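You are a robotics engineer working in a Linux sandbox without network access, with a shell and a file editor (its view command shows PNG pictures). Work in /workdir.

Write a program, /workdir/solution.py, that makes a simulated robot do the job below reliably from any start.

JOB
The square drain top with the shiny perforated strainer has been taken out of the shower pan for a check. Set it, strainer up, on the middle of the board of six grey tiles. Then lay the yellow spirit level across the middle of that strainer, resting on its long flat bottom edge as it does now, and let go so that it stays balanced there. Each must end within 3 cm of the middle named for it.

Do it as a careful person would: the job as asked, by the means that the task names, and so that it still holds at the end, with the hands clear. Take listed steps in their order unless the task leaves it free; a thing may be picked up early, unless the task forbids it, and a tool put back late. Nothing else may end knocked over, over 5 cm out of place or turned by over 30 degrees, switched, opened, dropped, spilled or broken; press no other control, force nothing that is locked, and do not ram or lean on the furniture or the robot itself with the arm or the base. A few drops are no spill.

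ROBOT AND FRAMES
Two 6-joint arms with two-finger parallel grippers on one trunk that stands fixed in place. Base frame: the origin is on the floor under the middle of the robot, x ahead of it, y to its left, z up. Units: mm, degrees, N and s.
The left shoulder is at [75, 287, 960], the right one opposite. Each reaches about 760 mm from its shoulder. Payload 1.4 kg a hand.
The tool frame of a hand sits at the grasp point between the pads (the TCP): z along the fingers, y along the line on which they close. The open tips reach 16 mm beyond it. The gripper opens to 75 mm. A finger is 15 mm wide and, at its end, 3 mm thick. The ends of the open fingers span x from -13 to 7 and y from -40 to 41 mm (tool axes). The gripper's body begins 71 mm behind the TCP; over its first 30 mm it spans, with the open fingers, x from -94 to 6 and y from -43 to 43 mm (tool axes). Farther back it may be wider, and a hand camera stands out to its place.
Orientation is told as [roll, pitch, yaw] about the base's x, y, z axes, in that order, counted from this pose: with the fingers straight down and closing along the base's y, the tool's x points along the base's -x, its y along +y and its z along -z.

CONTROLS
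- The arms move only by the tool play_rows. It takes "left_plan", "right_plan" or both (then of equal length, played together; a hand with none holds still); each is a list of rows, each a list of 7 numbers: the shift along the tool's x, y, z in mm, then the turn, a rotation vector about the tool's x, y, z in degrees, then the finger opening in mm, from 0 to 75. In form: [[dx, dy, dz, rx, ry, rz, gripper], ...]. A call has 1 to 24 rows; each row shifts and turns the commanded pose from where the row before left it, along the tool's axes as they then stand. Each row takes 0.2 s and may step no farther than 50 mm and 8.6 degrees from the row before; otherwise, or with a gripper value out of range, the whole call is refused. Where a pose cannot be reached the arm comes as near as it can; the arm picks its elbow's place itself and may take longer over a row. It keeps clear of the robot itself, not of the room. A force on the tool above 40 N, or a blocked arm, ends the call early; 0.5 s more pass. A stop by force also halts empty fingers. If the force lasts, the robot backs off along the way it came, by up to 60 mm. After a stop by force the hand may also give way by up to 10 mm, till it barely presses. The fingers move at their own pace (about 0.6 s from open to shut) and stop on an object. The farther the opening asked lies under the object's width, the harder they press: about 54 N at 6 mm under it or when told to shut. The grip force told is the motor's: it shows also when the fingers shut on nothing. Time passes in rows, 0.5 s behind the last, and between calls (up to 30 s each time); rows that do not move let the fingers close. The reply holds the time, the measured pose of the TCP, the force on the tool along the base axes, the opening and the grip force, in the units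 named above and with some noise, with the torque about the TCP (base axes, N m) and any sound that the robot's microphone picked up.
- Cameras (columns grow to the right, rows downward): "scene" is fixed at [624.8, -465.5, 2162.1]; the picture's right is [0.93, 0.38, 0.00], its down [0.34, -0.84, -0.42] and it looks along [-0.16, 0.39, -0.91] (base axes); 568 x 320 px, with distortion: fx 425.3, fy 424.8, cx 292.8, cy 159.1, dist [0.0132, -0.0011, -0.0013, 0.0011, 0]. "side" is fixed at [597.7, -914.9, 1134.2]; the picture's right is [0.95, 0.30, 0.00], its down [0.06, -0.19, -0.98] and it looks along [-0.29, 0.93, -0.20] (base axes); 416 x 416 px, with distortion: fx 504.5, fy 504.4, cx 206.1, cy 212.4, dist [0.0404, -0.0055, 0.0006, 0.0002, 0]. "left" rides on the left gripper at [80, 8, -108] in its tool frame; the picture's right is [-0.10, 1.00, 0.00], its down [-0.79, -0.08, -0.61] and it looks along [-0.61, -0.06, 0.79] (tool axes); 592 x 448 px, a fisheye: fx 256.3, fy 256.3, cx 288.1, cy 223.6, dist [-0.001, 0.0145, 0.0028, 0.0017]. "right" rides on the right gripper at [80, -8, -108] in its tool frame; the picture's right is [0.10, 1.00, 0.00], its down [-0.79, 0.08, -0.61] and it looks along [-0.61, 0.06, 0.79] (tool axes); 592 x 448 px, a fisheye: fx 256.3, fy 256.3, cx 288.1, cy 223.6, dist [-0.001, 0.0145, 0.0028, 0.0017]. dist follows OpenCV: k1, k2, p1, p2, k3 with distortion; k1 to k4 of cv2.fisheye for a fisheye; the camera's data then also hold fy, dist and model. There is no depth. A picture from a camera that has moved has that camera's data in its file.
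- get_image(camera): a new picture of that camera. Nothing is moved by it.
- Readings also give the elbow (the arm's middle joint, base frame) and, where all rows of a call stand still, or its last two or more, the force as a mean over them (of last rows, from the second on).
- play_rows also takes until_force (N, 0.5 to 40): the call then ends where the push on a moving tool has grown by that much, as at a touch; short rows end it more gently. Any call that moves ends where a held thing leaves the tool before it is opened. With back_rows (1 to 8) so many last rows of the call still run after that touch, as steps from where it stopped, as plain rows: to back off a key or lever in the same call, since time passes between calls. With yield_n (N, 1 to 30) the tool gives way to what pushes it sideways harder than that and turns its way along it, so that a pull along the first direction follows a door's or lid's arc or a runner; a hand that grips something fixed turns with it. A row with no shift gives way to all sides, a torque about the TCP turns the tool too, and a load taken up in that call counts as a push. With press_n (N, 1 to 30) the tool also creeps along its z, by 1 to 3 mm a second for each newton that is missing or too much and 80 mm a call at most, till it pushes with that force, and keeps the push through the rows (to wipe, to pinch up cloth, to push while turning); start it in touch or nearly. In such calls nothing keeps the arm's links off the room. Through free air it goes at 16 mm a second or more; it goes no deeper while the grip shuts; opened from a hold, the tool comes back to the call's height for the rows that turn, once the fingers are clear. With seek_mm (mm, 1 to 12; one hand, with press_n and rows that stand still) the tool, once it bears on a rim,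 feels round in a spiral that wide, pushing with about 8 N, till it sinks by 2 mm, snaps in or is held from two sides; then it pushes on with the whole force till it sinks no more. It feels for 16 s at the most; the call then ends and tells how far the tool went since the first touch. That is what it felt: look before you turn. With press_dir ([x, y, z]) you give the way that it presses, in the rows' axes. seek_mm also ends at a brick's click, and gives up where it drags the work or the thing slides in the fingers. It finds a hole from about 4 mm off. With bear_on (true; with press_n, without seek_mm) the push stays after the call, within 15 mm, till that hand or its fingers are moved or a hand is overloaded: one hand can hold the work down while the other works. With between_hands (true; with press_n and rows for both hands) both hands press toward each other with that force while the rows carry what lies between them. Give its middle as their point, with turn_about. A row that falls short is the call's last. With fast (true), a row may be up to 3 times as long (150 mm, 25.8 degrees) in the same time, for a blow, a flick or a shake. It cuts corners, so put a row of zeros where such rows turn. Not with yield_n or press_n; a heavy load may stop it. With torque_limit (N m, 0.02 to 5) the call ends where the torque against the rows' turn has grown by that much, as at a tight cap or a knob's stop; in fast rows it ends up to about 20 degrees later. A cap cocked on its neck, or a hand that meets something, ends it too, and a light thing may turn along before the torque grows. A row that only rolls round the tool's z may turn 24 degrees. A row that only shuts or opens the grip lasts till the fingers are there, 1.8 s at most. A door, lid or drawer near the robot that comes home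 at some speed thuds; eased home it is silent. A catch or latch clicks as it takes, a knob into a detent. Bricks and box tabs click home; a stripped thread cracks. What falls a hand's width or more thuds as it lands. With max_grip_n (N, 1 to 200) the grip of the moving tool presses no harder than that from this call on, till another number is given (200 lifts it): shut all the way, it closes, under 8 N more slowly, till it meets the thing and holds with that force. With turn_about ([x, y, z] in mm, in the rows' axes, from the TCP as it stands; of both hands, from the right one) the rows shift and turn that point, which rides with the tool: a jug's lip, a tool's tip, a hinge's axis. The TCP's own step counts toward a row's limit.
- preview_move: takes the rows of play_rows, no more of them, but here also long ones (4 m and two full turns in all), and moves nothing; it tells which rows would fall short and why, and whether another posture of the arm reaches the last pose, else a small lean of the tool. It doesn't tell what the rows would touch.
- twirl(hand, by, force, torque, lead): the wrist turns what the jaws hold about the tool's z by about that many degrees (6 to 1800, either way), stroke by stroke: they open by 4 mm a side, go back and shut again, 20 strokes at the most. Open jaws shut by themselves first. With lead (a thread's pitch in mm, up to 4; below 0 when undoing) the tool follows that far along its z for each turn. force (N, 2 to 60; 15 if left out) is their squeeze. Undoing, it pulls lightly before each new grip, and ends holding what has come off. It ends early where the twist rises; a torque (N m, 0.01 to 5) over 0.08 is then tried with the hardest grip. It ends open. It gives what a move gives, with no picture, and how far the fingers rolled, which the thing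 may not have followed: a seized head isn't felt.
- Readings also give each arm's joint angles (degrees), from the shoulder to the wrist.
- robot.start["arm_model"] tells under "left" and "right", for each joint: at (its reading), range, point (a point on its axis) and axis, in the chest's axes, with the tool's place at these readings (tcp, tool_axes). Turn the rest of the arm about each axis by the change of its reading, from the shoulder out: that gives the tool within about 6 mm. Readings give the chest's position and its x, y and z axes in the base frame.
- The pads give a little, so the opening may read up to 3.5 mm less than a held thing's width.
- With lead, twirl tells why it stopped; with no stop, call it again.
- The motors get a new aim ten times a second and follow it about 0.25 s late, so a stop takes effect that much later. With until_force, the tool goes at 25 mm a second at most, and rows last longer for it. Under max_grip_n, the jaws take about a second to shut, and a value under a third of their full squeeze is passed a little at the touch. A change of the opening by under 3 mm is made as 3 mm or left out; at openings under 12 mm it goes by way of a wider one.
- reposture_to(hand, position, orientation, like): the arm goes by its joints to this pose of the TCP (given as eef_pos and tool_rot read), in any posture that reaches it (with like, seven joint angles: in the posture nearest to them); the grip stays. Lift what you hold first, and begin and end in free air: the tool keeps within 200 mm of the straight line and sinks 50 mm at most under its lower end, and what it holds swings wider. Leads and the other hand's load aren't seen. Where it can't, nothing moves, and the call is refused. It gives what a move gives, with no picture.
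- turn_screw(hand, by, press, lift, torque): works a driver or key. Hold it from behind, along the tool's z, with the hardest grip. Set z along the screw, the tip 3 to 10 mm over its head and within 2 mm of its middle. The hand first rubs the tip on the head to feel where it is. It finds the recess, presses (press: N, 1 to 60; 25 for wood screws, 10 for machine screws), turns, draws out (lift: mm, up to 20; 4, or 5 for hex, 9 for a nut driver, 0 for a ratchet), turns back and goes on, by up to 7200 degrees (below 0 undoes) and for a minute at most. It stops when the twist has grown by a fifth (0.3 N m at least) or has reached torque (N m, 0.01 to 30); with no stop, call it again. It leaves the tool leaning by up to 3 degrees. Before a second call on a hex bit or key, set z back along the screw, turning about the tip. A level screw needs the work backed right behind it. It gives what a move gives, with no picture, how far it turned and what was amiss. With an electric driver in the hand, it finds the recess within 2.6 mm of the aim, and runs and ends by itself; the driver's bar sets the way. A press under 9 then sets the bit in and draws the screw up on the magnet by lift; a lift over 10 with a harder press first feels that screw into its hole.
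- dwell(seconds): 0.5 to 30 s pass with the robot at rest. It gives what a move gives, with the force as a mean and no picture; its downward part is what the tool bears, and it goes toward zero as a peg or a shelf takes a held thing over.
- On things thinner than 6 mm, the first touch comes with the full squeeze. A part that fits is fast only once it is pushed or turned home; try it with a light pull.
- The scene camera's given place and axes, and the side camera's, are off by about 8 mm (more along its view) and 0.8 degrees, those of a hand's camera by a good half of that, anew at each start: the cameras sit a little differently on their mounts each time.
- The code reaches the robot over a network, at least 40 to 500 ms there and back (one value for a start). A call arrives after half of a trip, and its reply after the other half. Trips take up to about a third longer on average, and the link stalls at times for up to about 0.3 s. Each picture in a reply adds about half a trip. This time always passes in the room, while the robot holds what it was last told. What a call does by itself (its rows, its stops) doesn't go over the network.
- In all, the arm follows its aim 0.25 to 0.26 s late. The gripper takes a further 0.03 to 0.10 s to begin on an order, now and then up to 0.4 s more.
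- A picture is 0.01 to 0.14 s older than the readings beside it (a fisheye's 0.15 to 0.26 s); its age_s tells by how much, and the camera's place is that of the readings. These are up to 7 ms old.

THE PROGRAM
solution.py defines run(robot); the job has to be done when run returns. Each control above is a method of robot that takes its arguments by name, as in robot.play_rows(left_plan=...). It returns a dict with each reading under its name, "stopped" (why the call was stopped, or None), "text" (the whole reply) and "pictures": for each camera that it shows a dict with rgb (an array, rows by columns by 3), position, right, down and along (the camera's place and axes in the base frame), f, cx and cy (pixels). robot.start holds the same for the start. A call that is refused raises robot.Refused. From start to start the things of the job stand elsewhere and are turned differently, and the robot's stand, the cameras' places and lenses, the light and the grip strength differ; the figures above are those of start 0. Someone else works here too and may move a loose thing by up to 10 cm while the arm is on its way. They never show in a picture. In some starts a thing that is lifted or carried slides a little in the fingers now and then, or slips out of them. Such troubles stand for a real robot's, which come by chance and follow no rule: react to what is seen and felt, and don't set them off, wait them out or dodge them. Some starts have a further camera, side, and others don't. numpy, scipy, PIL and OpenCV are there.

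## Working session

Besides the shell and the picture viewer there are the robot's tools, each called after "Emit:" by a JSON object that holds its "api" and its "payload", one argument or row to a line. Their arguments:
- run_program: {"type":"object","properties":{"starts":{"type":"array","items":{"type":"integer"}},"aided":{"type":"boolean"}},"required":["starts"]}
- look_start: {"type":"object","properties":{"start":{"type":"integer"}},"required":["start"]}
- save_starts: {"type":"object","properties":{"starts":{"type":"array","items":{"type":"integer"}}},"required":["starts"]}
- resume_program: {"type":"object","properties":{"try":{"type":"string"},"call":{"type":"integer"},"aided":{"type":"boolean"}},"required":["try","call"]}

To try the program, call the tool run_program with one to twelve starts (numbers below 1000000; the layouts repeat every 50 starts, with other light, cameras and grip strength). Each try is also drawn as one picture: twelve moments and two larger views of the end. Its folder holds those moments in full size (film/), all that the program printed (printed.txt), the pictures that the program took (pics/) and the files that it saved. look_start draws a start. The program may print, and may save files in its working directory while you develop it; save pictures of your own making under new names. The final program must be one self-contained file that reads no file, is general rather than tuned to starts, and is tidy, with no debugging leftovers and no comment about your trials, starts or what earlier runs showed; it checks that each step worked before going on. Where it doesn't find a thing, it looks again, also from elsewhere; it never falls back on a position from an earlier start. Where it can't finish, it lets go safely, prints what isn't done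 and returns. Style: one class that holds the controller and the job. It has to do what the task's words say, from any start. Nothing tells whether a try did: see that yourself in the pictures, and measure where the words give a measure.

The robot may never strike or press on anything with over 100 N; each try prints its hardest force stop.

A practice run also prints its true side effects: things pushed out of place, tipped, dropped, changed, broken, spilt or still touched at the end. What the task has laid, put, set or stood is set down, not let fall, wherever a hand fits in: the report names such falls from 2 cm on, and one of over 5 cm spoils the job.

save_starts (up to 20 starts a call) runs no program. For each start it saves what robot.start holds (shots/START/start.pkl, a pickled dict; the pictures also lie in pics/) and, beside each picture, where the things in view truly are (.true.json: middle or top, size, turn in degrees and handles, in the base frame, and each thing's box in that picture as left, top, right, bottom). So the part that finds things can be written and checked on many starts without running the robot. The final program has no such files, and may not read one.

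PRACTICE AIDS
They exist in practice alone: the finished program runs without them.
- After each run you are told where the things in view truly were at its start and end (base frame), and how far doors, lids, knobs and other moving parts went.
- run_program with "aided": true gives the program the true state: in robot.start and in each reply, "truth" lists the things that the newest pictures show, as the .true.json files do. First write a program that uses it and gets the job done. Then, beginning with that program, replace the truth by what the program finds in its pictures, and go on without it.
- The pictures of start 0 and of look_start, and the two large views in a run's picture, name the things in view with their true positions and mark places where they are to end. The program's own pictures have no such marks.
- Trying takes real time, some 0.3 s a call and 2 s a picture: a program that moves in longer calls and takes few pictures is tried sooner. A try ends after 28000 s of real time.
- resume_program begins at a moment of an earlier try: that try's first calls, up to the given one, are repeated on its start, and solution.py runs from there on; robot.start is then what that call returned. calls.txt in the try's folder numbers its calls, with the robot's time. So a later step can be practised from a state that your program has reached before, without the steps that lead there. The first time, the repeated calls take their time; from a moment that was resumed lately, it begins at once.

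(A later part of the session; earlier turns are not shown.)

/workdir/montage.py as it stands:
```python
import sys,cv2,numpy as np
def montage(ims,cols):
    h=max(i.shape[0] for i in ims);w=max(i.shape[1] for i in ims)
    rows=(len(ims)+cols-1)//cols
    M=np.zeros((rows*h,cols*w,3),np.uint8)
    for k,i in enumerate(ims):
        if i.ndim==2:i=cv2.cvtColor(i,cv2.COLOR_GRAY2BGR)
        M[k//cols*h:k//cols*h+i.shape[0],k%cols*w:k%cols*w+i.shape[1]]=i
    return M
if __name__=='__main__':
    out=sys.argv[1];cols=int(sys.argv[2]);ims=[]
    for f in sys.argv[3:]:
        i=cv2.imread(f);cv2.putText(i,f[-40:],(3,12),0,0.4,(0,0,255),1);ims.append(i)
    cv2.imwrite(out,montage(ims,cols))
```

View /workdir/tmp/c1.png

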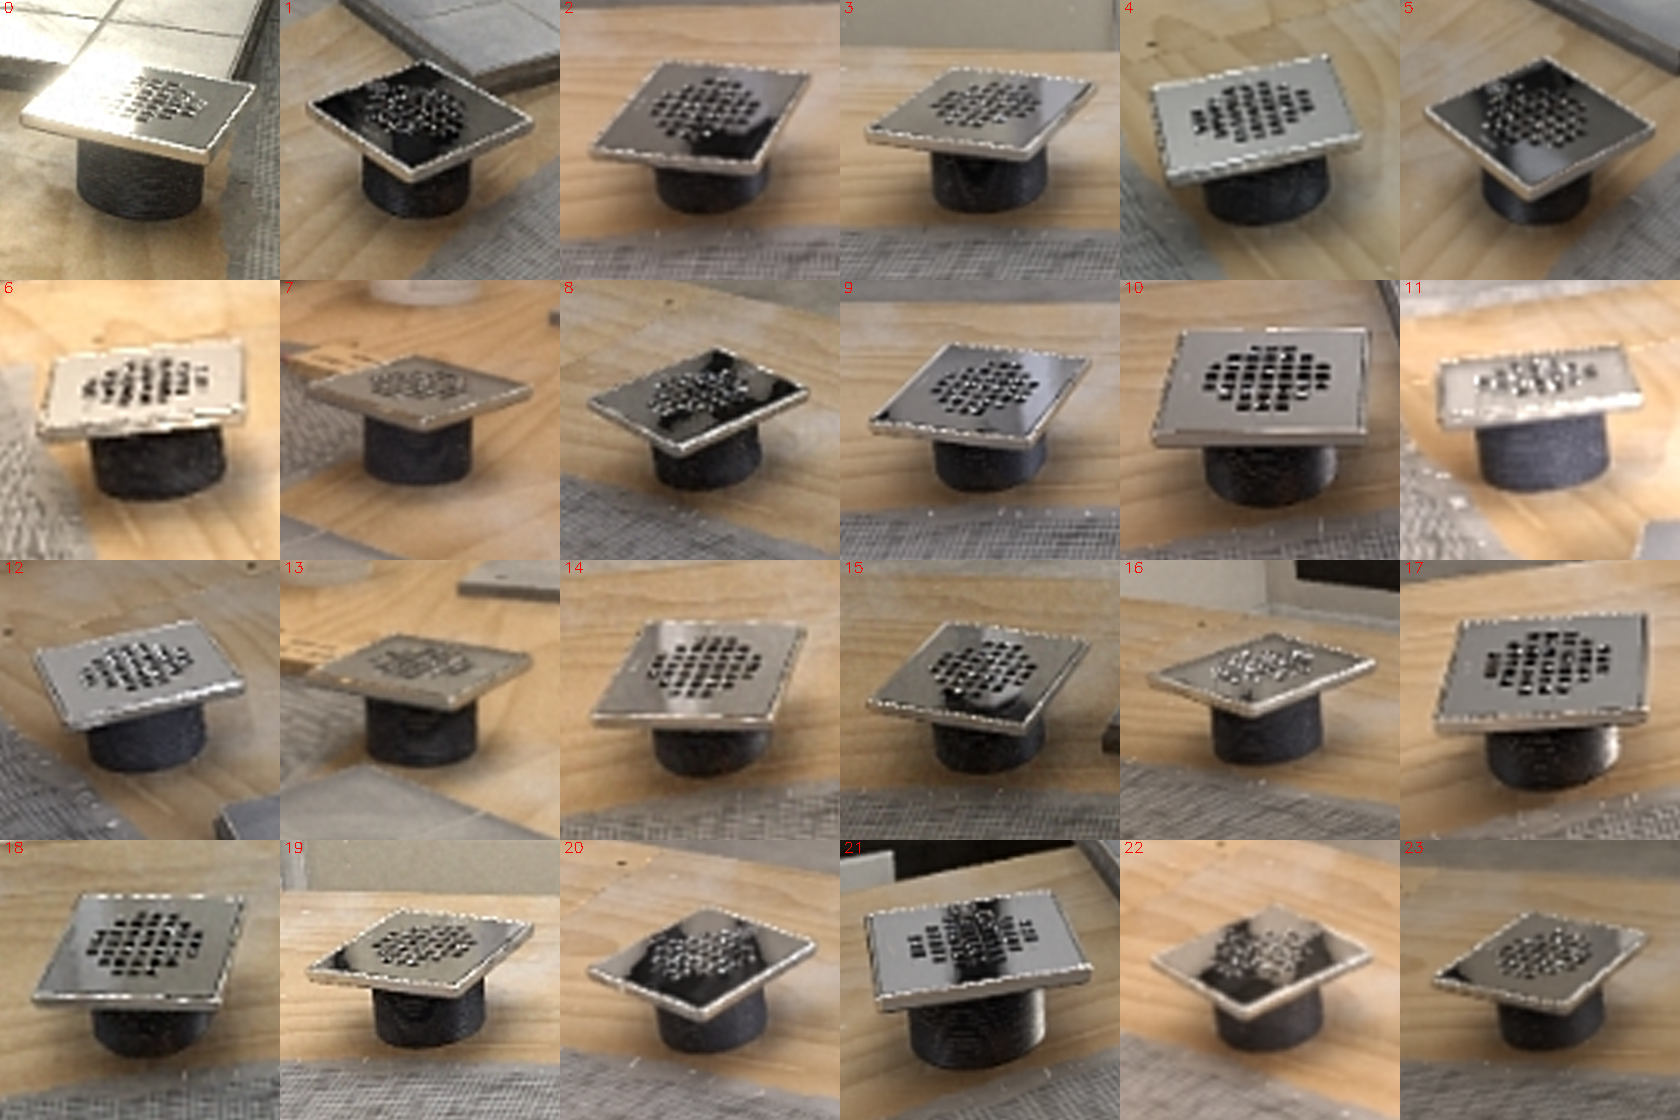

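View /workdir/tmp/c2.png

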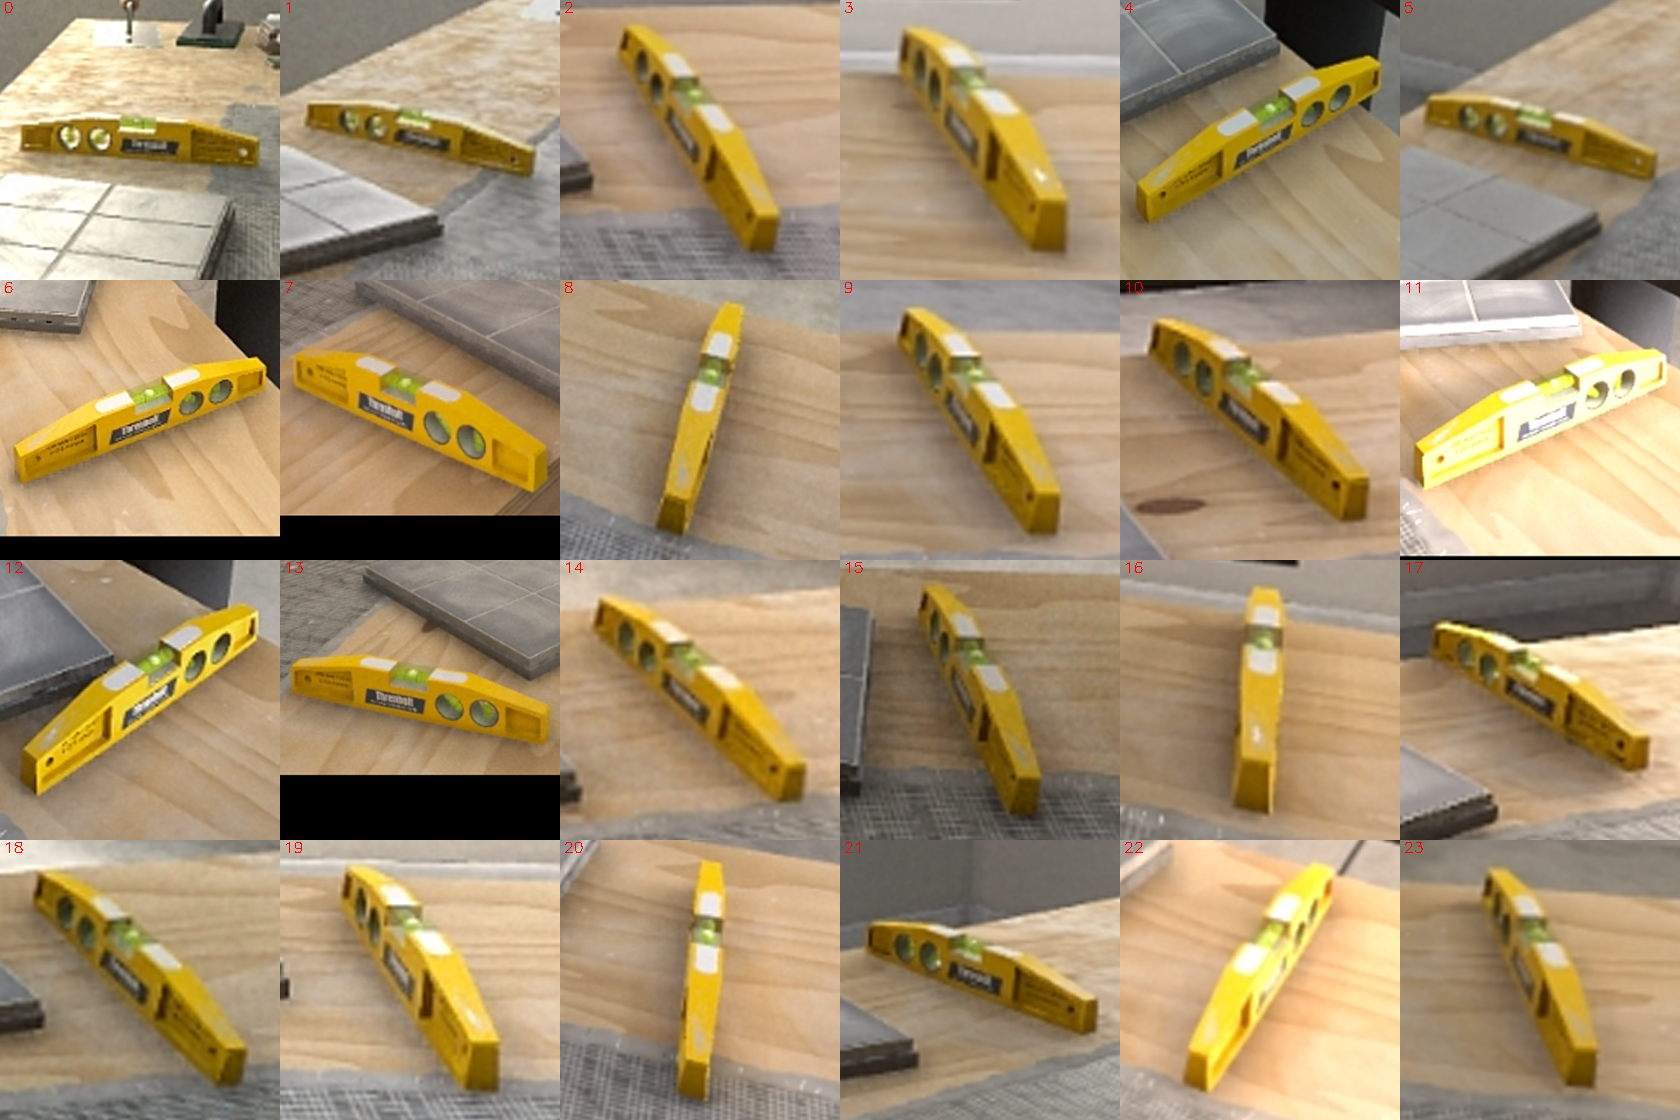

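```bash
cd /workdir; python3 montage.py tmp/m1.png 4 $(for s in 1 2 3 4 5 6 7 8 9 10 11 13; do echo shots/$s/pics/000_side.png; done)
```

```text
(no output)
```

View /workdir/tmp/m1.png

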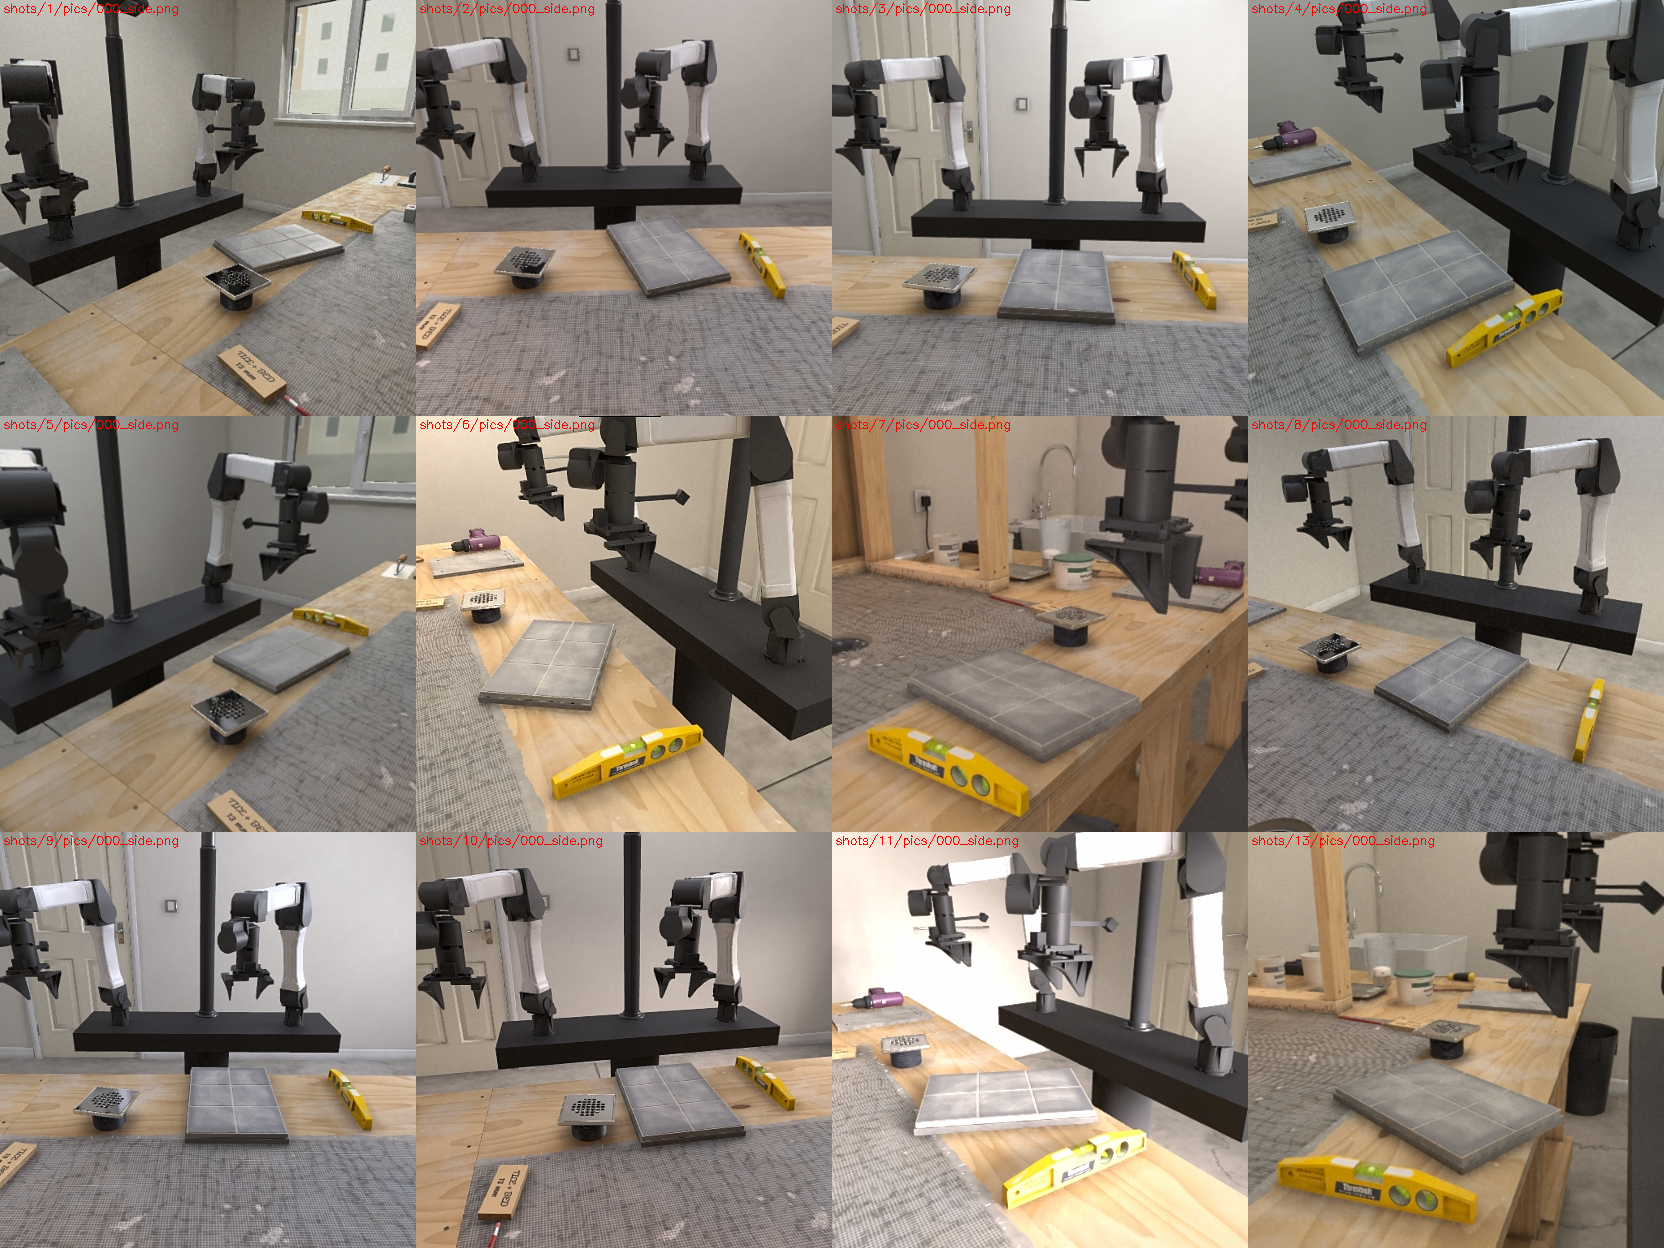

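```bash
cd /workdir; cat > kin.py <<'E'
import numpy as np,pickle,json
from scipy.spatial.transform import Rotation as Rot
from scipy.optimize import least_squares
R0=np.diag([-1.,1,-1])
def rpy2R(r): return Rot.from_euler('xyz',r,degrees=True).as_matrix()@R0
def R2rpy(R): return Rot.from_matrix(R@R0).as_euler('xyz',degrees=True)
def load(s): return pickle.load(open(f'/workdir/shots/{s}/start.pkl','rb'))
def truth(s): return {t['name']:t for t in json.load(open(f'/workdir/shots/{s}/pics/000_scene.true.json'))['things']}
IDX=[0,1,3,4,5,6]
def rod(a,th):
    K=np.array([[0,-a[2],a[1]],[a[2],0,-a[0]],[-a[1],a[0],0]]);return np.eye(3)+np.sin(th)*K+(1-np.cos(th))*K@K
class Arm:
    def __init__(s,d,h):
        m=d['arm_model'][h];s.at=np.array(m['at'])[IDX];s.rng=np.array(m['range'])[IDX]
        c=np.array(d['chest position'])
        s.pt=np.array(m['point'])[IDX]+c;s.ax=np.array(m['axis'])[IDX];s.ax/=np.linalg.norm(s.ax,axis=1)[:,None]
        s.tcp=np.array(m['tcp'])+c;s.R=np.array(m['tool_axes']).T
    def fk(s,q,pts=False):
        R=np.eye(3);t=np.zeros(3);P=[]
        for i in range(6):
            P.append(R@s.pt[i]+t)
            r=rod(s.ax[i],np.radians(q[i]-s.at[i]));t=R@(s.pt[i]-r@s.pt[i])+t;R=R@r
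        if pts:return R@s.tcp+t,R@s.R,np.array(P)
        return R@s.tcp+t,R@s.R
    def ik(s,p,R,q0=None,m=0):
        q0=s.at if q0 is None else q0
        def f(q):
            a,b=s.fk(q);return np.r_[a-p,200*Rot.from_matrix(b@R.T).as_rotvec()]
        r=least_squares(f,np.clip(q0,s.rng[:,0]+m+.1,s.rng[:,1]-m-.1),bounds=(s.rng[:,0]+m,s.rng[:,1]-m))
        return r.x,np.linalg.norm(r.fun)
def side_R(az,pitch,sgn):
    # z along azimuth az, pitched down; x horizontal; sgn=+1: y up
    a,p=np.radians([az,pitch]);z=np.array([np.cos(a)*np.cos(p),np.sin(a)*np.cos(p),-np.sin(p)])
    y=sgn*np.array([np.cos(a)*np.sin(p),np.sin(a)*np.sin(p),np.cos(p)]);return np.c_[np.cross(y,z),y,z]
E
cat > t1.py <<'E'
from kin import *
np.set_printoptions(precision=0,suppress=True,linewidth=150)
d=load(0);A=Arm(d,'right')
print(A.pt,A.tcp)
for c in [(480,-170),(580,-270),(480,-270),(580,-170),(360,0),(360,180),(520,140),(500,-20)]:
  print(c)
  for az in (0,35,80,100,125):
    for sg in (1,-1):
        R=side_R(az,5,sg);p=np.array([*c,860.])-50*R[:,2]
        best=min((A.ik(p,R,np.array(q0,float)) for q0 in ([0,40,60,0,90,0],[0,40,60,60,20,0],[0,40,60,60,160,0],[0,40,60,-40,20,90],[0,40,60,-40,160,-90])),key=lambda x:x[1])
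        if best[1]<1: print('   ',az,sg,best[0],A.fk(best[0],1)[2][3:5].ravel())
E
python3 t1.py
```

```text
[[  60. -300.  919.]
 [  77. -310.  960.]
 [ 100. -325. 1223.]
 [ 312. -458. 1253.]
 [ 345. -479. 1179.]
 [ 312. -459. 1144.]] [ 268. -460. 1013.]
(480, -170)
    80 1 [-12.  61.  76.  64.   5. -21.] [ 512. -395.  948.  522. -397.  865.]
(580, -270)
    35 1 [-19.  51. 121. -74.  36.  83.] [ 360. -405.  890.  434. -432.  918.]
(480, -270)
(580, -170)
    0 -1 [ 30.  49. 131. -85. 120. -87.] [ 300. -162.  886.  368. -124.  918.]
    35 1 [ -5.  50. 127. -80.  51.  86.] [ 355. -324.  887.  433. -330.  918.]
    80 1 [-10.  82.  32.  63.   5.   3.] [ 582. -389.  953.  625. -397.  881.]
(360, 0)
    0 1 [ 72.  43. 151. -88. 161. 105.] [ 122. -111.  900.  148.  -33.  917.]
    0 -1 [ 76.  46. 131. -66. 165. -70.] [128. -24. 904. 148.  57. 916.]
    80 1 [ 15.  46. 140. -84.  25.  79.] [ 296. -238.  894.  374. -218.  917.]
    100 1 [ 14.  45. 115. -19.   6.  39.] [ 396. -216.  937.  471. -197.  904.]
(360, 180)
    0 1 [ 79.  54. 105. -44. 168. 114.] [132.  70. 910. 148. 152. 915.]
    0 -1 [ 81.  67.  73. -21. 170. -62.] [134. 160. 914. 148. 243. 913.]
    35 1 [ 65.  49. 131. -85. 120.  93.] [178. -46. 886. 210.  24. 918.]
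    35 -1 [ 76.  53. 117. -74. 131. -86.] [140.  21. 887. 159.  97. 918.]
    80 1 [ 40.  53. 118. -74.  51.  86.] [310. -87. 887. 369. -37. 918.]
    80 -1 [ 51.  49. 131. -85.  62. -93.] [233. -82. 886. 282. -22. 918.]
    100 1 [ 36.  59.  98. -56.  26.  80.] [382. -67. 893. 447. -20. 918.]
    100 -1 [ 41.  51. 121. -72.  32. -98.] [299. -88. 891. 359. -36. 918.]
(520, 140)
    0 1 [ 58.  59.  99. -59. 148.  98.] [266.  34. 891. 308. 101. 918.]
    0 -1 [ 63.  71.  70. -40. 153. -80.] [272. 119. 893. 308. 191. 918.]
    35 1 [ 42.  55. 114. -73.  97.  91.] [314. -69. 885. 371. -17. 918.]
    35 -1 [ 54.  57. 108. -69. 109. -88.] [275.  -7. 886. 320.  55. 918.]
    80 1 [ 25.  66.  82. -49.  36.  83.] [ 460. -111.  890.  531.  -77.  918.]
    80 -1 [ 32.  57. 105. -65.  42. -96.] [ 377. -103.  888.  444.  -62.  918.]
    100 1 [ 24.  84.  39. -13.  14.  70.] [537. -92. 905. 613. -59. 916.]
    100 -1 [  26.   63.   86.  -41.   17. -107.] [ 451. -111.  901.  525.  -75.  916.]
(500, -20)
    0 1 [ 46.  48. 138. -88. 136.  95.] [ 234. -117.  888.  288.  -60.  918.]
    0 -1 [ 55.  52. 120. -73. 145. -83.] [243. -36. 890. 288.  29. 918.]
    80 1 [  8.  56. 104. -54.  18.  75.] [ 435. -249.  899.  517. -238.  917.]
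    80 -1 [  12.   48.  127.  -73.   22. -102.] [ 349. -239.  896.  428. -223.  917.]
```

```bash
cd /workdir; cat > t1.py <<'E'
from kin import *
np.set_printoptions(precision=0,suppress=True,linewidth=170)
d=load(0);A=Arm(d,'right')
for pitch in (3,10):
 for sg in (1,-1):
  print('pitch',pitch,'sg',sg)
  for c in [(480,-170),(580,-270),(480,-270),(580,-170),(530,-220),(360,0),(360,180),(520,140),(500,-20)]:
    o=''
    for az in range(-20,141,10):
        R=side_R(az,pitch,sg);p=np.array([*c,856. if c[1]<-100 else 880])-50*R[:,2]
        best=min((A.ik(p,R,np.array(q0,float)) for q0 in ([0,40,60,0,90,0],[0,60,60,60,20,0],[0,40,60,-40,20,90*sg],[0,40,60,-40,160,90*sg])),key=lambda x:x[1])
        q=best[0];m=np.min(np.r_[q-A.rng[:,0],A.rng[:,1]-q])
        o+= f'{az}:{m:3.0f} ' if best[1]<1 else f'{az}:  - '
    print(c,o)
E
python3 t1.py
```

```text
pitch 3 sg 1
(480, -170) -20:  - -10:  - 0:  - 10:  - 20:  - 30:  - 40:  - 50:  - 60:  8 70:  6 80:  2 90:  - 100:  - 110:  - 120:  - 130:  - 140:  - 
(580, -270) -20:  - -10:  - 0:  - 10:  - 20:  - 30:  4 40: 13 50: 17 60:  7 70:  - 80:  - 90:  - 100:  - 110:  - 120:  - 130:  - 140:  - 
(480, -270) -20:  - -10:  - 0:  - 10:  - 20:  - 30:  - 40:  - 50: 11 60:  2 70:  - 80:  - 90:  - 100:  - 110:  - 120:  - 130:  - 140:  - 
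(580, -170) -20:  - -10:  - 0:  - 10:  - 20:  - 30:  0 40:  6 50: 15 60: 18 70:  8 80:  1 90:  - 100:  - 110:  - 120:  - 130:  - 140:  - 
(530, -220) -20:  - -10:  - 0:  - 10:  - 20:  - 30:  - 40:  0 50: 10 60: 10 70:  2 80:  - 90:  - 100:  - 110:  - 120:  - 130:  - 140:  - 
(360, 0) -20:  - -10:  0 0:  - 10:  - 20:  - 30:  - 40:  - 50:  - 60:  - 70:  - 80:  0 90: 12 100:  3 110:  - 120:  - 130:  - 140:  - 
(360, 180) -20:  - -10:  - 0:  9 10: 18 20: 10 30:  4 40:  1 50:  1 60:  3 70:  7 80: 12 90: 19 100: 24 110: 13 120:  4 130:  - 140:  - 
(520, 140) -20:  5 -10: 17 0: 23 10: 20 20: 16 30: 14 40: 14 50: 17 60: 21 70: 27 80: 32 90: 22 100: 12 110:  - 120:  - 130:  - 140:  - 
(500, -20) -20: 14 -10:  6 0:  - 10:  - 20:  - 30:  - 40:  - 50:  2 60:  9 70: 17 80: 16 90:  6 100:  - 110:  - 120:  - 130:  - 140:  - 
pitch 3 sg -1
(480, -170) -20:  1 -10:  - 0:  - 10:  - 20:  - 30:  - 40:  - 50:  - 60:  - 70:  8 80:  - 90:  - 100:  - 110:  - 120:  - 130:  - 140:  - 
(580, -270) -20:  1 -10:  - 0:  - 10:  - 20:  - 30:  - 40:  - 50:  6 60:  9 70:  - 80:  - 90:  - 100:  - 110:  - 120:  - 130:  - 140:  - 
(480, -270) -20:  - -10:  - 0:  - 10:  - 20:  - 30:  - 40:  - 50:  - 60:  - 70:  - 80:  - 90:  - 100:  - 110:  - 120:  - 130:  - 140:  - 
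(580, -170) -20: 13 -10:  5 0:  - 10:  - 20:  - 30:  - 40:  - 50:  0 60:  8 70: 10 80:  - 90:  - 100:  - 110:  - 120:  - 130:  - 140:  - 
(530, -220) -20:  - -10:  - 0:  - 10:  - 20:  - 30:  - 40:  - 50:  - 60:  5 70:  - 80:  - 90:  - 100:  - 110:  - 120:  - 130:  - 140:  - 
(360, 0) -20:  - -10:  3 0: 12 10:  0 20:  - 30:  - 40:  - 50:  - 60:  - 70:  - 80:  - 90:  - 100:  0 110:  - 120:  - 130:  - 140:  - 
(360, 180) -20:  - -10:  - 0:  8 10: 18 20: 24 30: 16 40: 10 50:  5 60:  2 70:  1 80:  2 90:  6 100: 13 110: 16 120:  2 130:  - 140:  - 
(520, 140) -20:  - -10: 14 0: 25 10: 32 20: 26 30: 20 40: 16 50: 14 60: 14 70: 16 80: 21 90: 22 100: 14 110:  - 120:  - 130:  - 140:  - 
(500, -20) -20: 11 -10: 21 0: 12 10:  5 20:  - 30:  - 40:  - 50:  - 60:  - 70:  2 80: 11 90:  8 100:  - 110:  - 120:  - 130:  - 140:  - 
pitch 10 sg 1
(480, -170) -20:  5 -10:  - 0:  - 10:  - 20:  - 30:  - 40:  5 50: 19 60: 18 70: 11 80:  8 90:  - 100:  - 110:  - 120:  - 130:  - 140:  - 
(580, -270) -20:  6 -10:  2 0:  3 10:  6 20: 13 30: 21 40: 29 50: 19 60: 11 70:  8 80:  - 90:  - 100:  - 110:  - 120:  - 130:  - 140:  - 
(480, -270) -20:  - -10:  - 0:  - 10:  - 20:  - 30:  7 40: 23 50: 14 60:  9 70:  9 80:  - 90:  - 100:  - 110:  - 120:  - 130:  - 140:  - 
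(580, -170) -20: 16 -10:  9 0:  5 10:  6 20:  9 30: 14 40: 23 50: 31 60: 21 70: 12 80:  8 90:  - 100:  - 110:  - 120:  - 130:  - 140:  - 
(530, -220) -20:  2 -10:  - 0:  - 10:  - 20:  0 30:  9 40: 20 50: 23 60: 14 70:  8 80:  - 90:  - 100:  - 110:  - 120:  - 130:  - 140:  - 
(360, 0) -20:  - -10:  - 0:  1 10:  7 20:  - 30:  - 40:  - 50:  - 60:  1 70: 12 80: 25 90: 15 100:  9 110:  9 120:  - 130:  - 140:  - 
(360, 180) -20:  - -10:  - 0:  - 10:  6 20: 15 30: 20 40: 17 50: 15 60: 17 70: 21 80: 28 90: 37 100: 26 110: 16 120:  9 130:  - 140:  - 
(520, 140) -20:  - -10:  2 0: 12 10: 18 20: 22 30: 25 40: 27 50: 30 60: 34 70: 37 80: 35 90: 24 100: 15 110:  - 120:  - 130:  - 140:  - 
(500, -20) -20:  - -10: 11 0: 17 10: 11 20:  8 30:  9 40: 12 50: 18 60: 27 70: 29 80: 18 90: 11 100:  1 110:  - 120:  - 130:  - 140:  - 
pitch 10 sg -1
(480, -170) -20: 24 -10: 11 0:  - 10:  - 20:  - 30:  - 40:  - 50:  - 60:  6 70:  - 80:  - 90:  - 100:  - 110:  - 120:  - 130:  - 140:  - 
(580, -270) -20: 18 -10: 10 0:  5 10:  2 20:  3 30:  8 40: 15 50:  6 60:  - 70:  - 80:  - 90:  - 100:  - 110:  - 120:  - 130:  - 140:  - 
(480, -270) -20:  4 -10:  - 0:  - 10:  - 20:  - 30:  - 40:  0 50:  - 60:  - 70:  - 80:  - 90:  - 100:  - 110:  - 120:  - 130:  - 140:  - 
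(580, -170) -20: 32 -10: 21 0: 13 10:  8 20:  5 30:  6 40: 10 50: 16 60:  8 70:  - 80:  - 90:  - 100:  - 110:  - 120:  - 130:  - 140:  - 
(530, -220) -20: 19 -10:  8 0:  0 10:  - 20:  - 30:  - 40:  2 50: 11 60:  - 70:  - 80:  - 90:  - 100:  - 110:  - 120:  - 130:  - 140:  - 
(360, 0) -20:  9 -10:  9 0: 15 10: 25 20: 12 30:  1 40:  - 50:  - 60:  - 70:  - 80:  7 90:  1 100:  - 110:  - 120:  - 130:  - 140:  - 
(360, 180) -20:  - -10:  - 0: 12 10: 20 20: 30 30: 33 40: 25 50: 19 60: 16 70: 15 80: 18 90: 19 100: 12 110:  1 120:  - 130:  - 140:  - 
(520, 140) -20:  - -10: 17 0: 27 10: 38 20: 36 30: 33 40: 29 50: 27 60: 25 70: 21 80: 17 90: 10 100:  - 110:  - 120:  - 130:  - 140:  - 
(500, -20) -20: 14 -10: 23 0: 32 10: 22 20: 15 30: 10 40:  8 50:  9 60: 14 70: 15 80:  5 90:  - 100:  - 110:  - 120:  - 130:  - 140:  - 
```

```bash
cd /workdir; cat > devbase.py <<'E'
import numpy as np,pickle,os,time
from scipy.spatial.transform import Rotation as Rot
from scipy.optimize import least_squares
np.set_printoptions(precision=1,suppress=True,linewidth=170)
R0=np.diag([-1.,1,-1])
def rpy2R(r): return Rot.from_euler('xyz',r,degrees=True).as_matrix()@R0
def R2rpy(R): return Rot.from_matrix(R@R0).as_euler('xyz',degrees=True)
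def side_R(az,pitch,sgn=1):
    a,p=np.radians([az,pitch]);z=np.array([np.cos(a)*np.cos(p),np.sin(a)*np.cos(p),-np.sin(p)])
    y=sgn*np.array([np.cos(a)*np.sin(p),np.sin(a)*np.sin(p),np.cos(p)]);return np.c_[np.cross(y,z),y,z]
class Dev:
    def __init__(s,robot):
        s.r=robot;s.last=robot.start;s.log=[('start',robot.start)]
        s.cmd={h:s.pose(h) for h in('left','right')};s.g={h:s.last[h+'_finger_gap'] for h in s.cmd}
    def pose(s,h): return np.array(s.last[h+'_eef_pos'],float),rpy2R(s.last[h+'_tool_rot'])
    def note(s,tag,h,rep):
        s.log.append((tag,rep))
        if h+'_eef_pos' in rep:
            s.last=rep;p,R=s.pose(h);c,C=s.cmd[h]
            print(tag,'t',rep['time'],'p',p,'err',p-c,'rerr',Rot.from_matrix(R@C.T).as_rotvec(degrees=True),'F',rep[h+'_wrist_force'],'gap',rep[h+'_finger_gap'],rep[h+'_gripper_force'],'q',rep[h+'_joint angles'],rep['stopped'],list(rep.get('pictures',{})))
    def go(s,h,p,R=None,g=None,step=30,tag='go',tail=0,**kw):
        c,C=s.cmd[h];R=C if R is None else R;p=np.array(p,float)
        if g is not None:s.g[h]=g
        rv=Rot.from_matrix(C.T@R).as_rotvec(degrees=True)
        n=int(max(1,np.ceil(np.linalg.norm(p-c)/step),np.ceil(np.linalg.norm(rv)/7)))
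        rows=[]
        for k in range(n):
            Rk=C@Rot.from_rotvec(rv*k/n,degrees=True).as_matrix()
            rows.append([*map(float,Rk.T@(p-c)/n),*map(float,rv/n),float(s.g[h])])
        rows+=[[0,0,0,0,0,0,float(s.g[h])]]*tail
        s.cmd[h]=(p,R)
        for i in range(0,len(rows),24):
            s.note(tag,h,s.r.play_rows(**{h+'_plan':rows[i:i+24]},**kw))
    def pic(s,cam,tag='pic'):
        rep=s.r.get_image(camera=cam);s.log.append((tag,rep));return rep
    def save(s): pickle.dump(s.log,open('log.pkl','wb'))
    def truth(s): return {t['name']:t for t in s.r.start['truth']}
E
cat > exp1.py <<'E'
def run(robot):
    print(os.getcwd(),os.listdir('.'),[a for a in dir(robot) if a[0]!='_'])
    D=Dev(robot)
    try:
        T=D.truth();c=np.array(T['square drain top']['centre']);b=np.array(T['tiled sample board']['centre']);l=np.array(T['torpedo level']['centre'])
        D.go('right',D.cmd['right'][0],tag='zero');print(D.last['text'])
        D.go('right',D.cmd['right'][0],tag='zero')
        D.go('left',[l[0]+30,l[1],960],rpy2R([0,0,0]));r=D.pic('left');print(r.keys(),r['text'])
        D.go('right',[c[0]+40,c[1],980],rpy2R([0,0,0]));D.pic('right');D.pic('scene')
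        D.go('right',D.cmd['right'][0],tag='zero')
        R=side_R(50,10);u=np.array([np.cos(np.radians(50)),np.sin(np.radians(50)),0])
        p=np.r_[c[:2],960]-110*u
        D.go('right',p,R);D.pic('right');D.pic('side');D.pic('scene')
        D.go('right',p-[0,0,50],R);D.pic('right');D.pic('side')
        D.go('right',p-[0,0,90],R,g=40);D.pic('right');D.pic('side');D.pic('scene')
        print(D.last['text'])
    finally: D.save()
E
cat devbase.py exp1.py > solution.py
```

```text
(no output)
```

Emit:
{"api": "run_program", "payload": {
  "starts": [0],
  "aided": true
}}

```text
start 0: the program ran to its end; ended at 14 s after 19 calls; force stops 0; side effects: none; picture: runs/003_start0/film.png
truly, at the start (base frame, mm): square drain top middle [530.0, -220.0, 829.0], turned -90.0 degrees; tiled sample board middle [481.0, 65.0, 812.0], turned 85.0 degrees; torpedo level middle [496.0, 420.0, 821.0], turned 0.0 degrees; cement board middle [480.0, -705.0, 806.0], turned -90.0 degrees; chrome strainer middle [530.0, -220.0, 856.0], turned -90.0 degrees
truly, at the end (base frame, mm): square drain top middle [530.0, -220.0, 829.0], turned -90.0 degrees; tiled sample board middle [481.0, 65.0, 812.0], turned 85.0 degrees; torpedo level middle [496.0, 420.0, 821.0], turned 0.0 degrees; front left screw middle [360.0, -635.0, 798.0], turned -90.0 degrees; chrome strainer middle [530.0, -220.0, 856.0], turned -90.0 degrees; cement board middle [480.0, -705.0, 806.0], turned -90.0 degrees; height block middle [675.0, -375.0, 806.0], turned -12.0 degrees; gauge power button middle [675.0, 634.0, 853.0], slid to -0.0 (shut 0.0, open 2.0); slope gauge middle [675.0, 635.0, 826.0], turned -84.0 degrees
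truly, parts that move: gauge power button slides from 0 (shut) to 2 (open) mm: -0 at the start, -0 to -0 on the way, -0 at the end
.0, 1220.9]
right_eef_pos: [267.7, -459.9, 1012.7]
right_tool_rot: [-0.5, 0.1, -0.2]
right_wrist_force: [0.2, 0.5, 1.2]
right_mean force: [0.11, 0.54, -0.19]
right_ft_torque: [-0.06, 0.0, -0.01]
right_finger_gap: 75.0
right_gripper_force: 0.1
right_joint angles: [-32.2, 5.8, 0.0, 91.0, 82.9, 90.5, -32.0]
right_elbow: [100.0, -324.9, 1223.0]
right joints allow a turn about the tool's z of: [160.0, -80.0]
chest position: [-0.1, 0.2, 960.2]
chest axes: [[1.0, 0.0, 0.0], [0.0, 1.0, 0.0], [0.0, 0.0, 1.0]]
zero t 1.6 p [ 267.7 -459.9 1012.7] err [0.1 0.  0. ] rerr [0. 0. 0.] F [0.6, 0.5, -0.4] gap 75.0 0.1 q [-32.2, 5.8, 0.0, 91.0, 82.9, 90.5, -32.0] None []
go t 4.7 p [452.6 334.2 974.3] err [-73.4 -85.8  14.3] rerr [ 0.1 -0.2  0.3] F [-6.4, -0.3, -3.3] gap 75.0 0.0 q [-4.5, 40.1, 0.0, 51.5, 88.1, 90.1, -4.1] None []
dict_keys(['stopped', 'text', 'taken', 'truth', 'pictures']) taken
go t 6.9 p [ 419.8 -336.2  997.5] err [-150.2 -116.2   17.5] rerr [-0.2 -0.7  0.1] F [-6.8, 0.0, -2.4] gap 75.0 0.1 q [-5.1, 31.0, 0.0, 60.9, 87.4, 90.1, -5.2] None []
zero t 8.0 p [ 419.9 -336.2  997.5] err [-150.1 -116.2   17.5] rerr [-0.2 -0.7  0.1] F [-6.4, 0.8, -3.6] gap 75.0 0.1 q [-5.1, 31.0, 0.0, 60.9, 87.4, 90.1, -5.2] None []
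go t 11.0 p [ 326.4 -410.   979. ] err [-132.9 -105.7   19. ] rerr [-11.8   3.5   4.3] F [0.8, 2.0, 1.6] gap 75.0 0.1 q [-51.1, 26.2, 0.0, 98.6, 87.0, 25.5, -39.3] None []
go t 12.5 p [ 322.8 -419.2  932.3] err [-136.5 -114.9   22.3] rerr [-11.    3.3   4.1] F [1.4, -1.0, 1.2] gap 75.0 0.0 q [-52.7, 32.9, 0.0, 101.2, 81.4, 25.7, -42.8] None []
go t 13.9 p [ 321.2 -427.1  893.6] err [-138.1 -122.8   23.6] rerr [-11.1   3.    3.9] F [1.0, 0.7, 1.9] gap 40.0 0.0 q [-53.8, 38.8, 0.0, 101.8, 76.5, 26.1, -44.8] None []
time: 13.9
left_eef_pos: [453.0, 334.3, 974.3]
left_tool_rot: [0.1, -0.3, 0.3]
left_wrist_force: [-5.8, -0.3, -1.7]
left_ft_torque: [0.03, 0.01, 0.09]
left_finger_gap: 75.0
left_gripper_force: 0.1
left_joint angles: [-4.5, 40.2, 0.0, 51.4, 88.1, 90.1, -4.2]
left_elbow: [250.1, 315.0, 1162.1]
right_eef_pos: [321.2, -427.1, 893.6]
right_tool_rot: [69.4, -4.4, -35.7]
right_wrist_force: [1.0, 0.7, 1.9]
right_ft_torque: [0.08, 0.03, -0.03]
right_finger_gap: 40.0
right_gripper_force: 0.0
right_joint angles: [-53.8, 38.8, 0.0, 101.8, 76.5, 26.1, -44.8]
right_elbow: [169.9, -449.9, 1166.1]
right joints allow a turn about the tool's z of: [170.0, -70.0]
chest position: [-0.1, 0.2, 960.2]
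chest axes: [[1.0, 0.0, 0.0], [0.0, 1.0, 0.0], [0.0, 0.0, 1.0]]
```

```bash
cd /workdir; ls runs/003_start0 runs/003_start0/*/; head -3 runs/003_start0/printed.txt; cat runs/003_start0/calls.txt | cut -c1-200; python3 -c "
import pickle
L=pickle.load(open('runs/003_start0/log.pkl','rb'))
print([ (t,list(r.keys())[:3]) for t,r in L])
print(L[3][1]['text'][:300]); print(L[3][1].keys())
"
```

```text
runs/003_start0:
calls.txt
film
film.png
log.pkl
pics
printed.txt
solution.py

runs/003_start0/film/:
00_0s.png
01_0s.png
02_7s.png
03_7s.png
04_7s.png
05_7s.png
06_11s.png
07_11s.png
08_14s.png
09_14s.png
10_14s.png
11_14s.png

runs/003_start0/pics/:
000_left.json
000_left.png
000_right.json
000_right.png
000_scene.json
000_scene.png
000_side.json
000_side.png
004_left.json
004_left.png
007_right.json
007_right.png
008_scene.json
008_scene.png
011_right.json
011_right.png
012_side.json
012_side.png
013_scene.json
013_scene.png
015_right.json
015_right.png
016_side.json
016_side.png
018_right.json
018_right.png
019_side.json
019_side.png
020_scene.json
020_scene.png
/workdir/runs/003_start0 ['.link', 'solution.py', 'printed.txt', 'pics'] ['Refused', 'start']
zero t 0.8 p [ 267.7 -459.9 1012.7] err [0.1 0.  0. ] rerr [0. 0. 0.] F [0.2, 0.5, 1.2] gap 75.0 0.1 q [-32.2, 5.8, 0.0, 91.0, 82.9, 90.5, -32.0] None []
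time: 0.8
1 0.8 s play_rows
2 1.6 s play_rows
3 4.7 s play_rows
4 4.8 s get_image
5 6.9 s play_rows
6 7.0 s get_image
7 7.1 s get_image
8 8.0 s play_rows
9 11.0 s play_rows
10 11.1 s get_image
11 11.3 s get_image
12 11.5 s get_image
13 12.5 s play_rows
14 12.6 s get_image
15 12.8 s get_image
16 13.9 s play_rows
17 14.0 s get_image
18 14.2 s get_image
19 14.3 s get_image
[('start', ['stopped', 'text', 'time']), ('zero', ['stopped', 'text', 'time']), ('zero', ['stopped', 'text', 'time']), ('go', ['stopped', 'text', 'time']), ('pic', ['stopped', 'text', 'taken']), ('go', ['stopped', 'text', 'time']), ('pic', ['stopped', 'text', 'taken']), ('pic', ['stopped', 'text', 'taken']), ('zero', ['stopped', 'text', 'time']), ('go', ['stopped', 'text', 'time']), ('pic', ['stopped', 'text', 'taken']), ('pic', ['stopped', 'text', 'taken']), ('pic', ['stopped', 'text', 'taken']), ('go', ['stopped', 'text', 'time']), ('pic', ['stopped', 'text', 'taken']), ('pic', ['stopped', 'text', 'taken']), ('go', ['stopped', 'text', 'time']), ('pic', ['stopped', 'text', 'taken']), ('pic', ['stopped', 'text', 'taken']), ('pic', ['stopped', 'text', 'taken'])]
time: 4.7
left_eef_pos: [452.6, 334.2, 974.3]
left_tool_rot: [0.1, -0.2, 0.3]
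left_wrist_force: [-6.4, -0.3, -3.3]
left_ft_torque: [0.0, 0.02, 0.04]
left_finger_gap: 75.0
left_gripper_force: 0.0
left_joint angles: [-4.5, 40.1, 0.0, 51.5, 88.1, 90.1, -4.1]
left_elbow: [250.1, 315.0, 1162.1]
left hand
dict_keys(['stopped', 'text', 'time', 'left_eef_pos', 'left_tool_rot', 'left_wrist_force', 'left_ft_torque', 'left_finger_gap', 'left_gripper_force', 'left_joint angles', 'left_elbow', 'left hand out of reach, approached as far as the arm can', 'right_eef_pos', 'right_tool_rot', 'right_wrist_force', 'right_ft_torque', 'right_finger_gap', 'right_gripper_force', 'right_joint angles', 'right_elbow', "left joints allow a turn about the tool's z of", 'chest position', 'chest axes', 'truth', 'pictures'])
```

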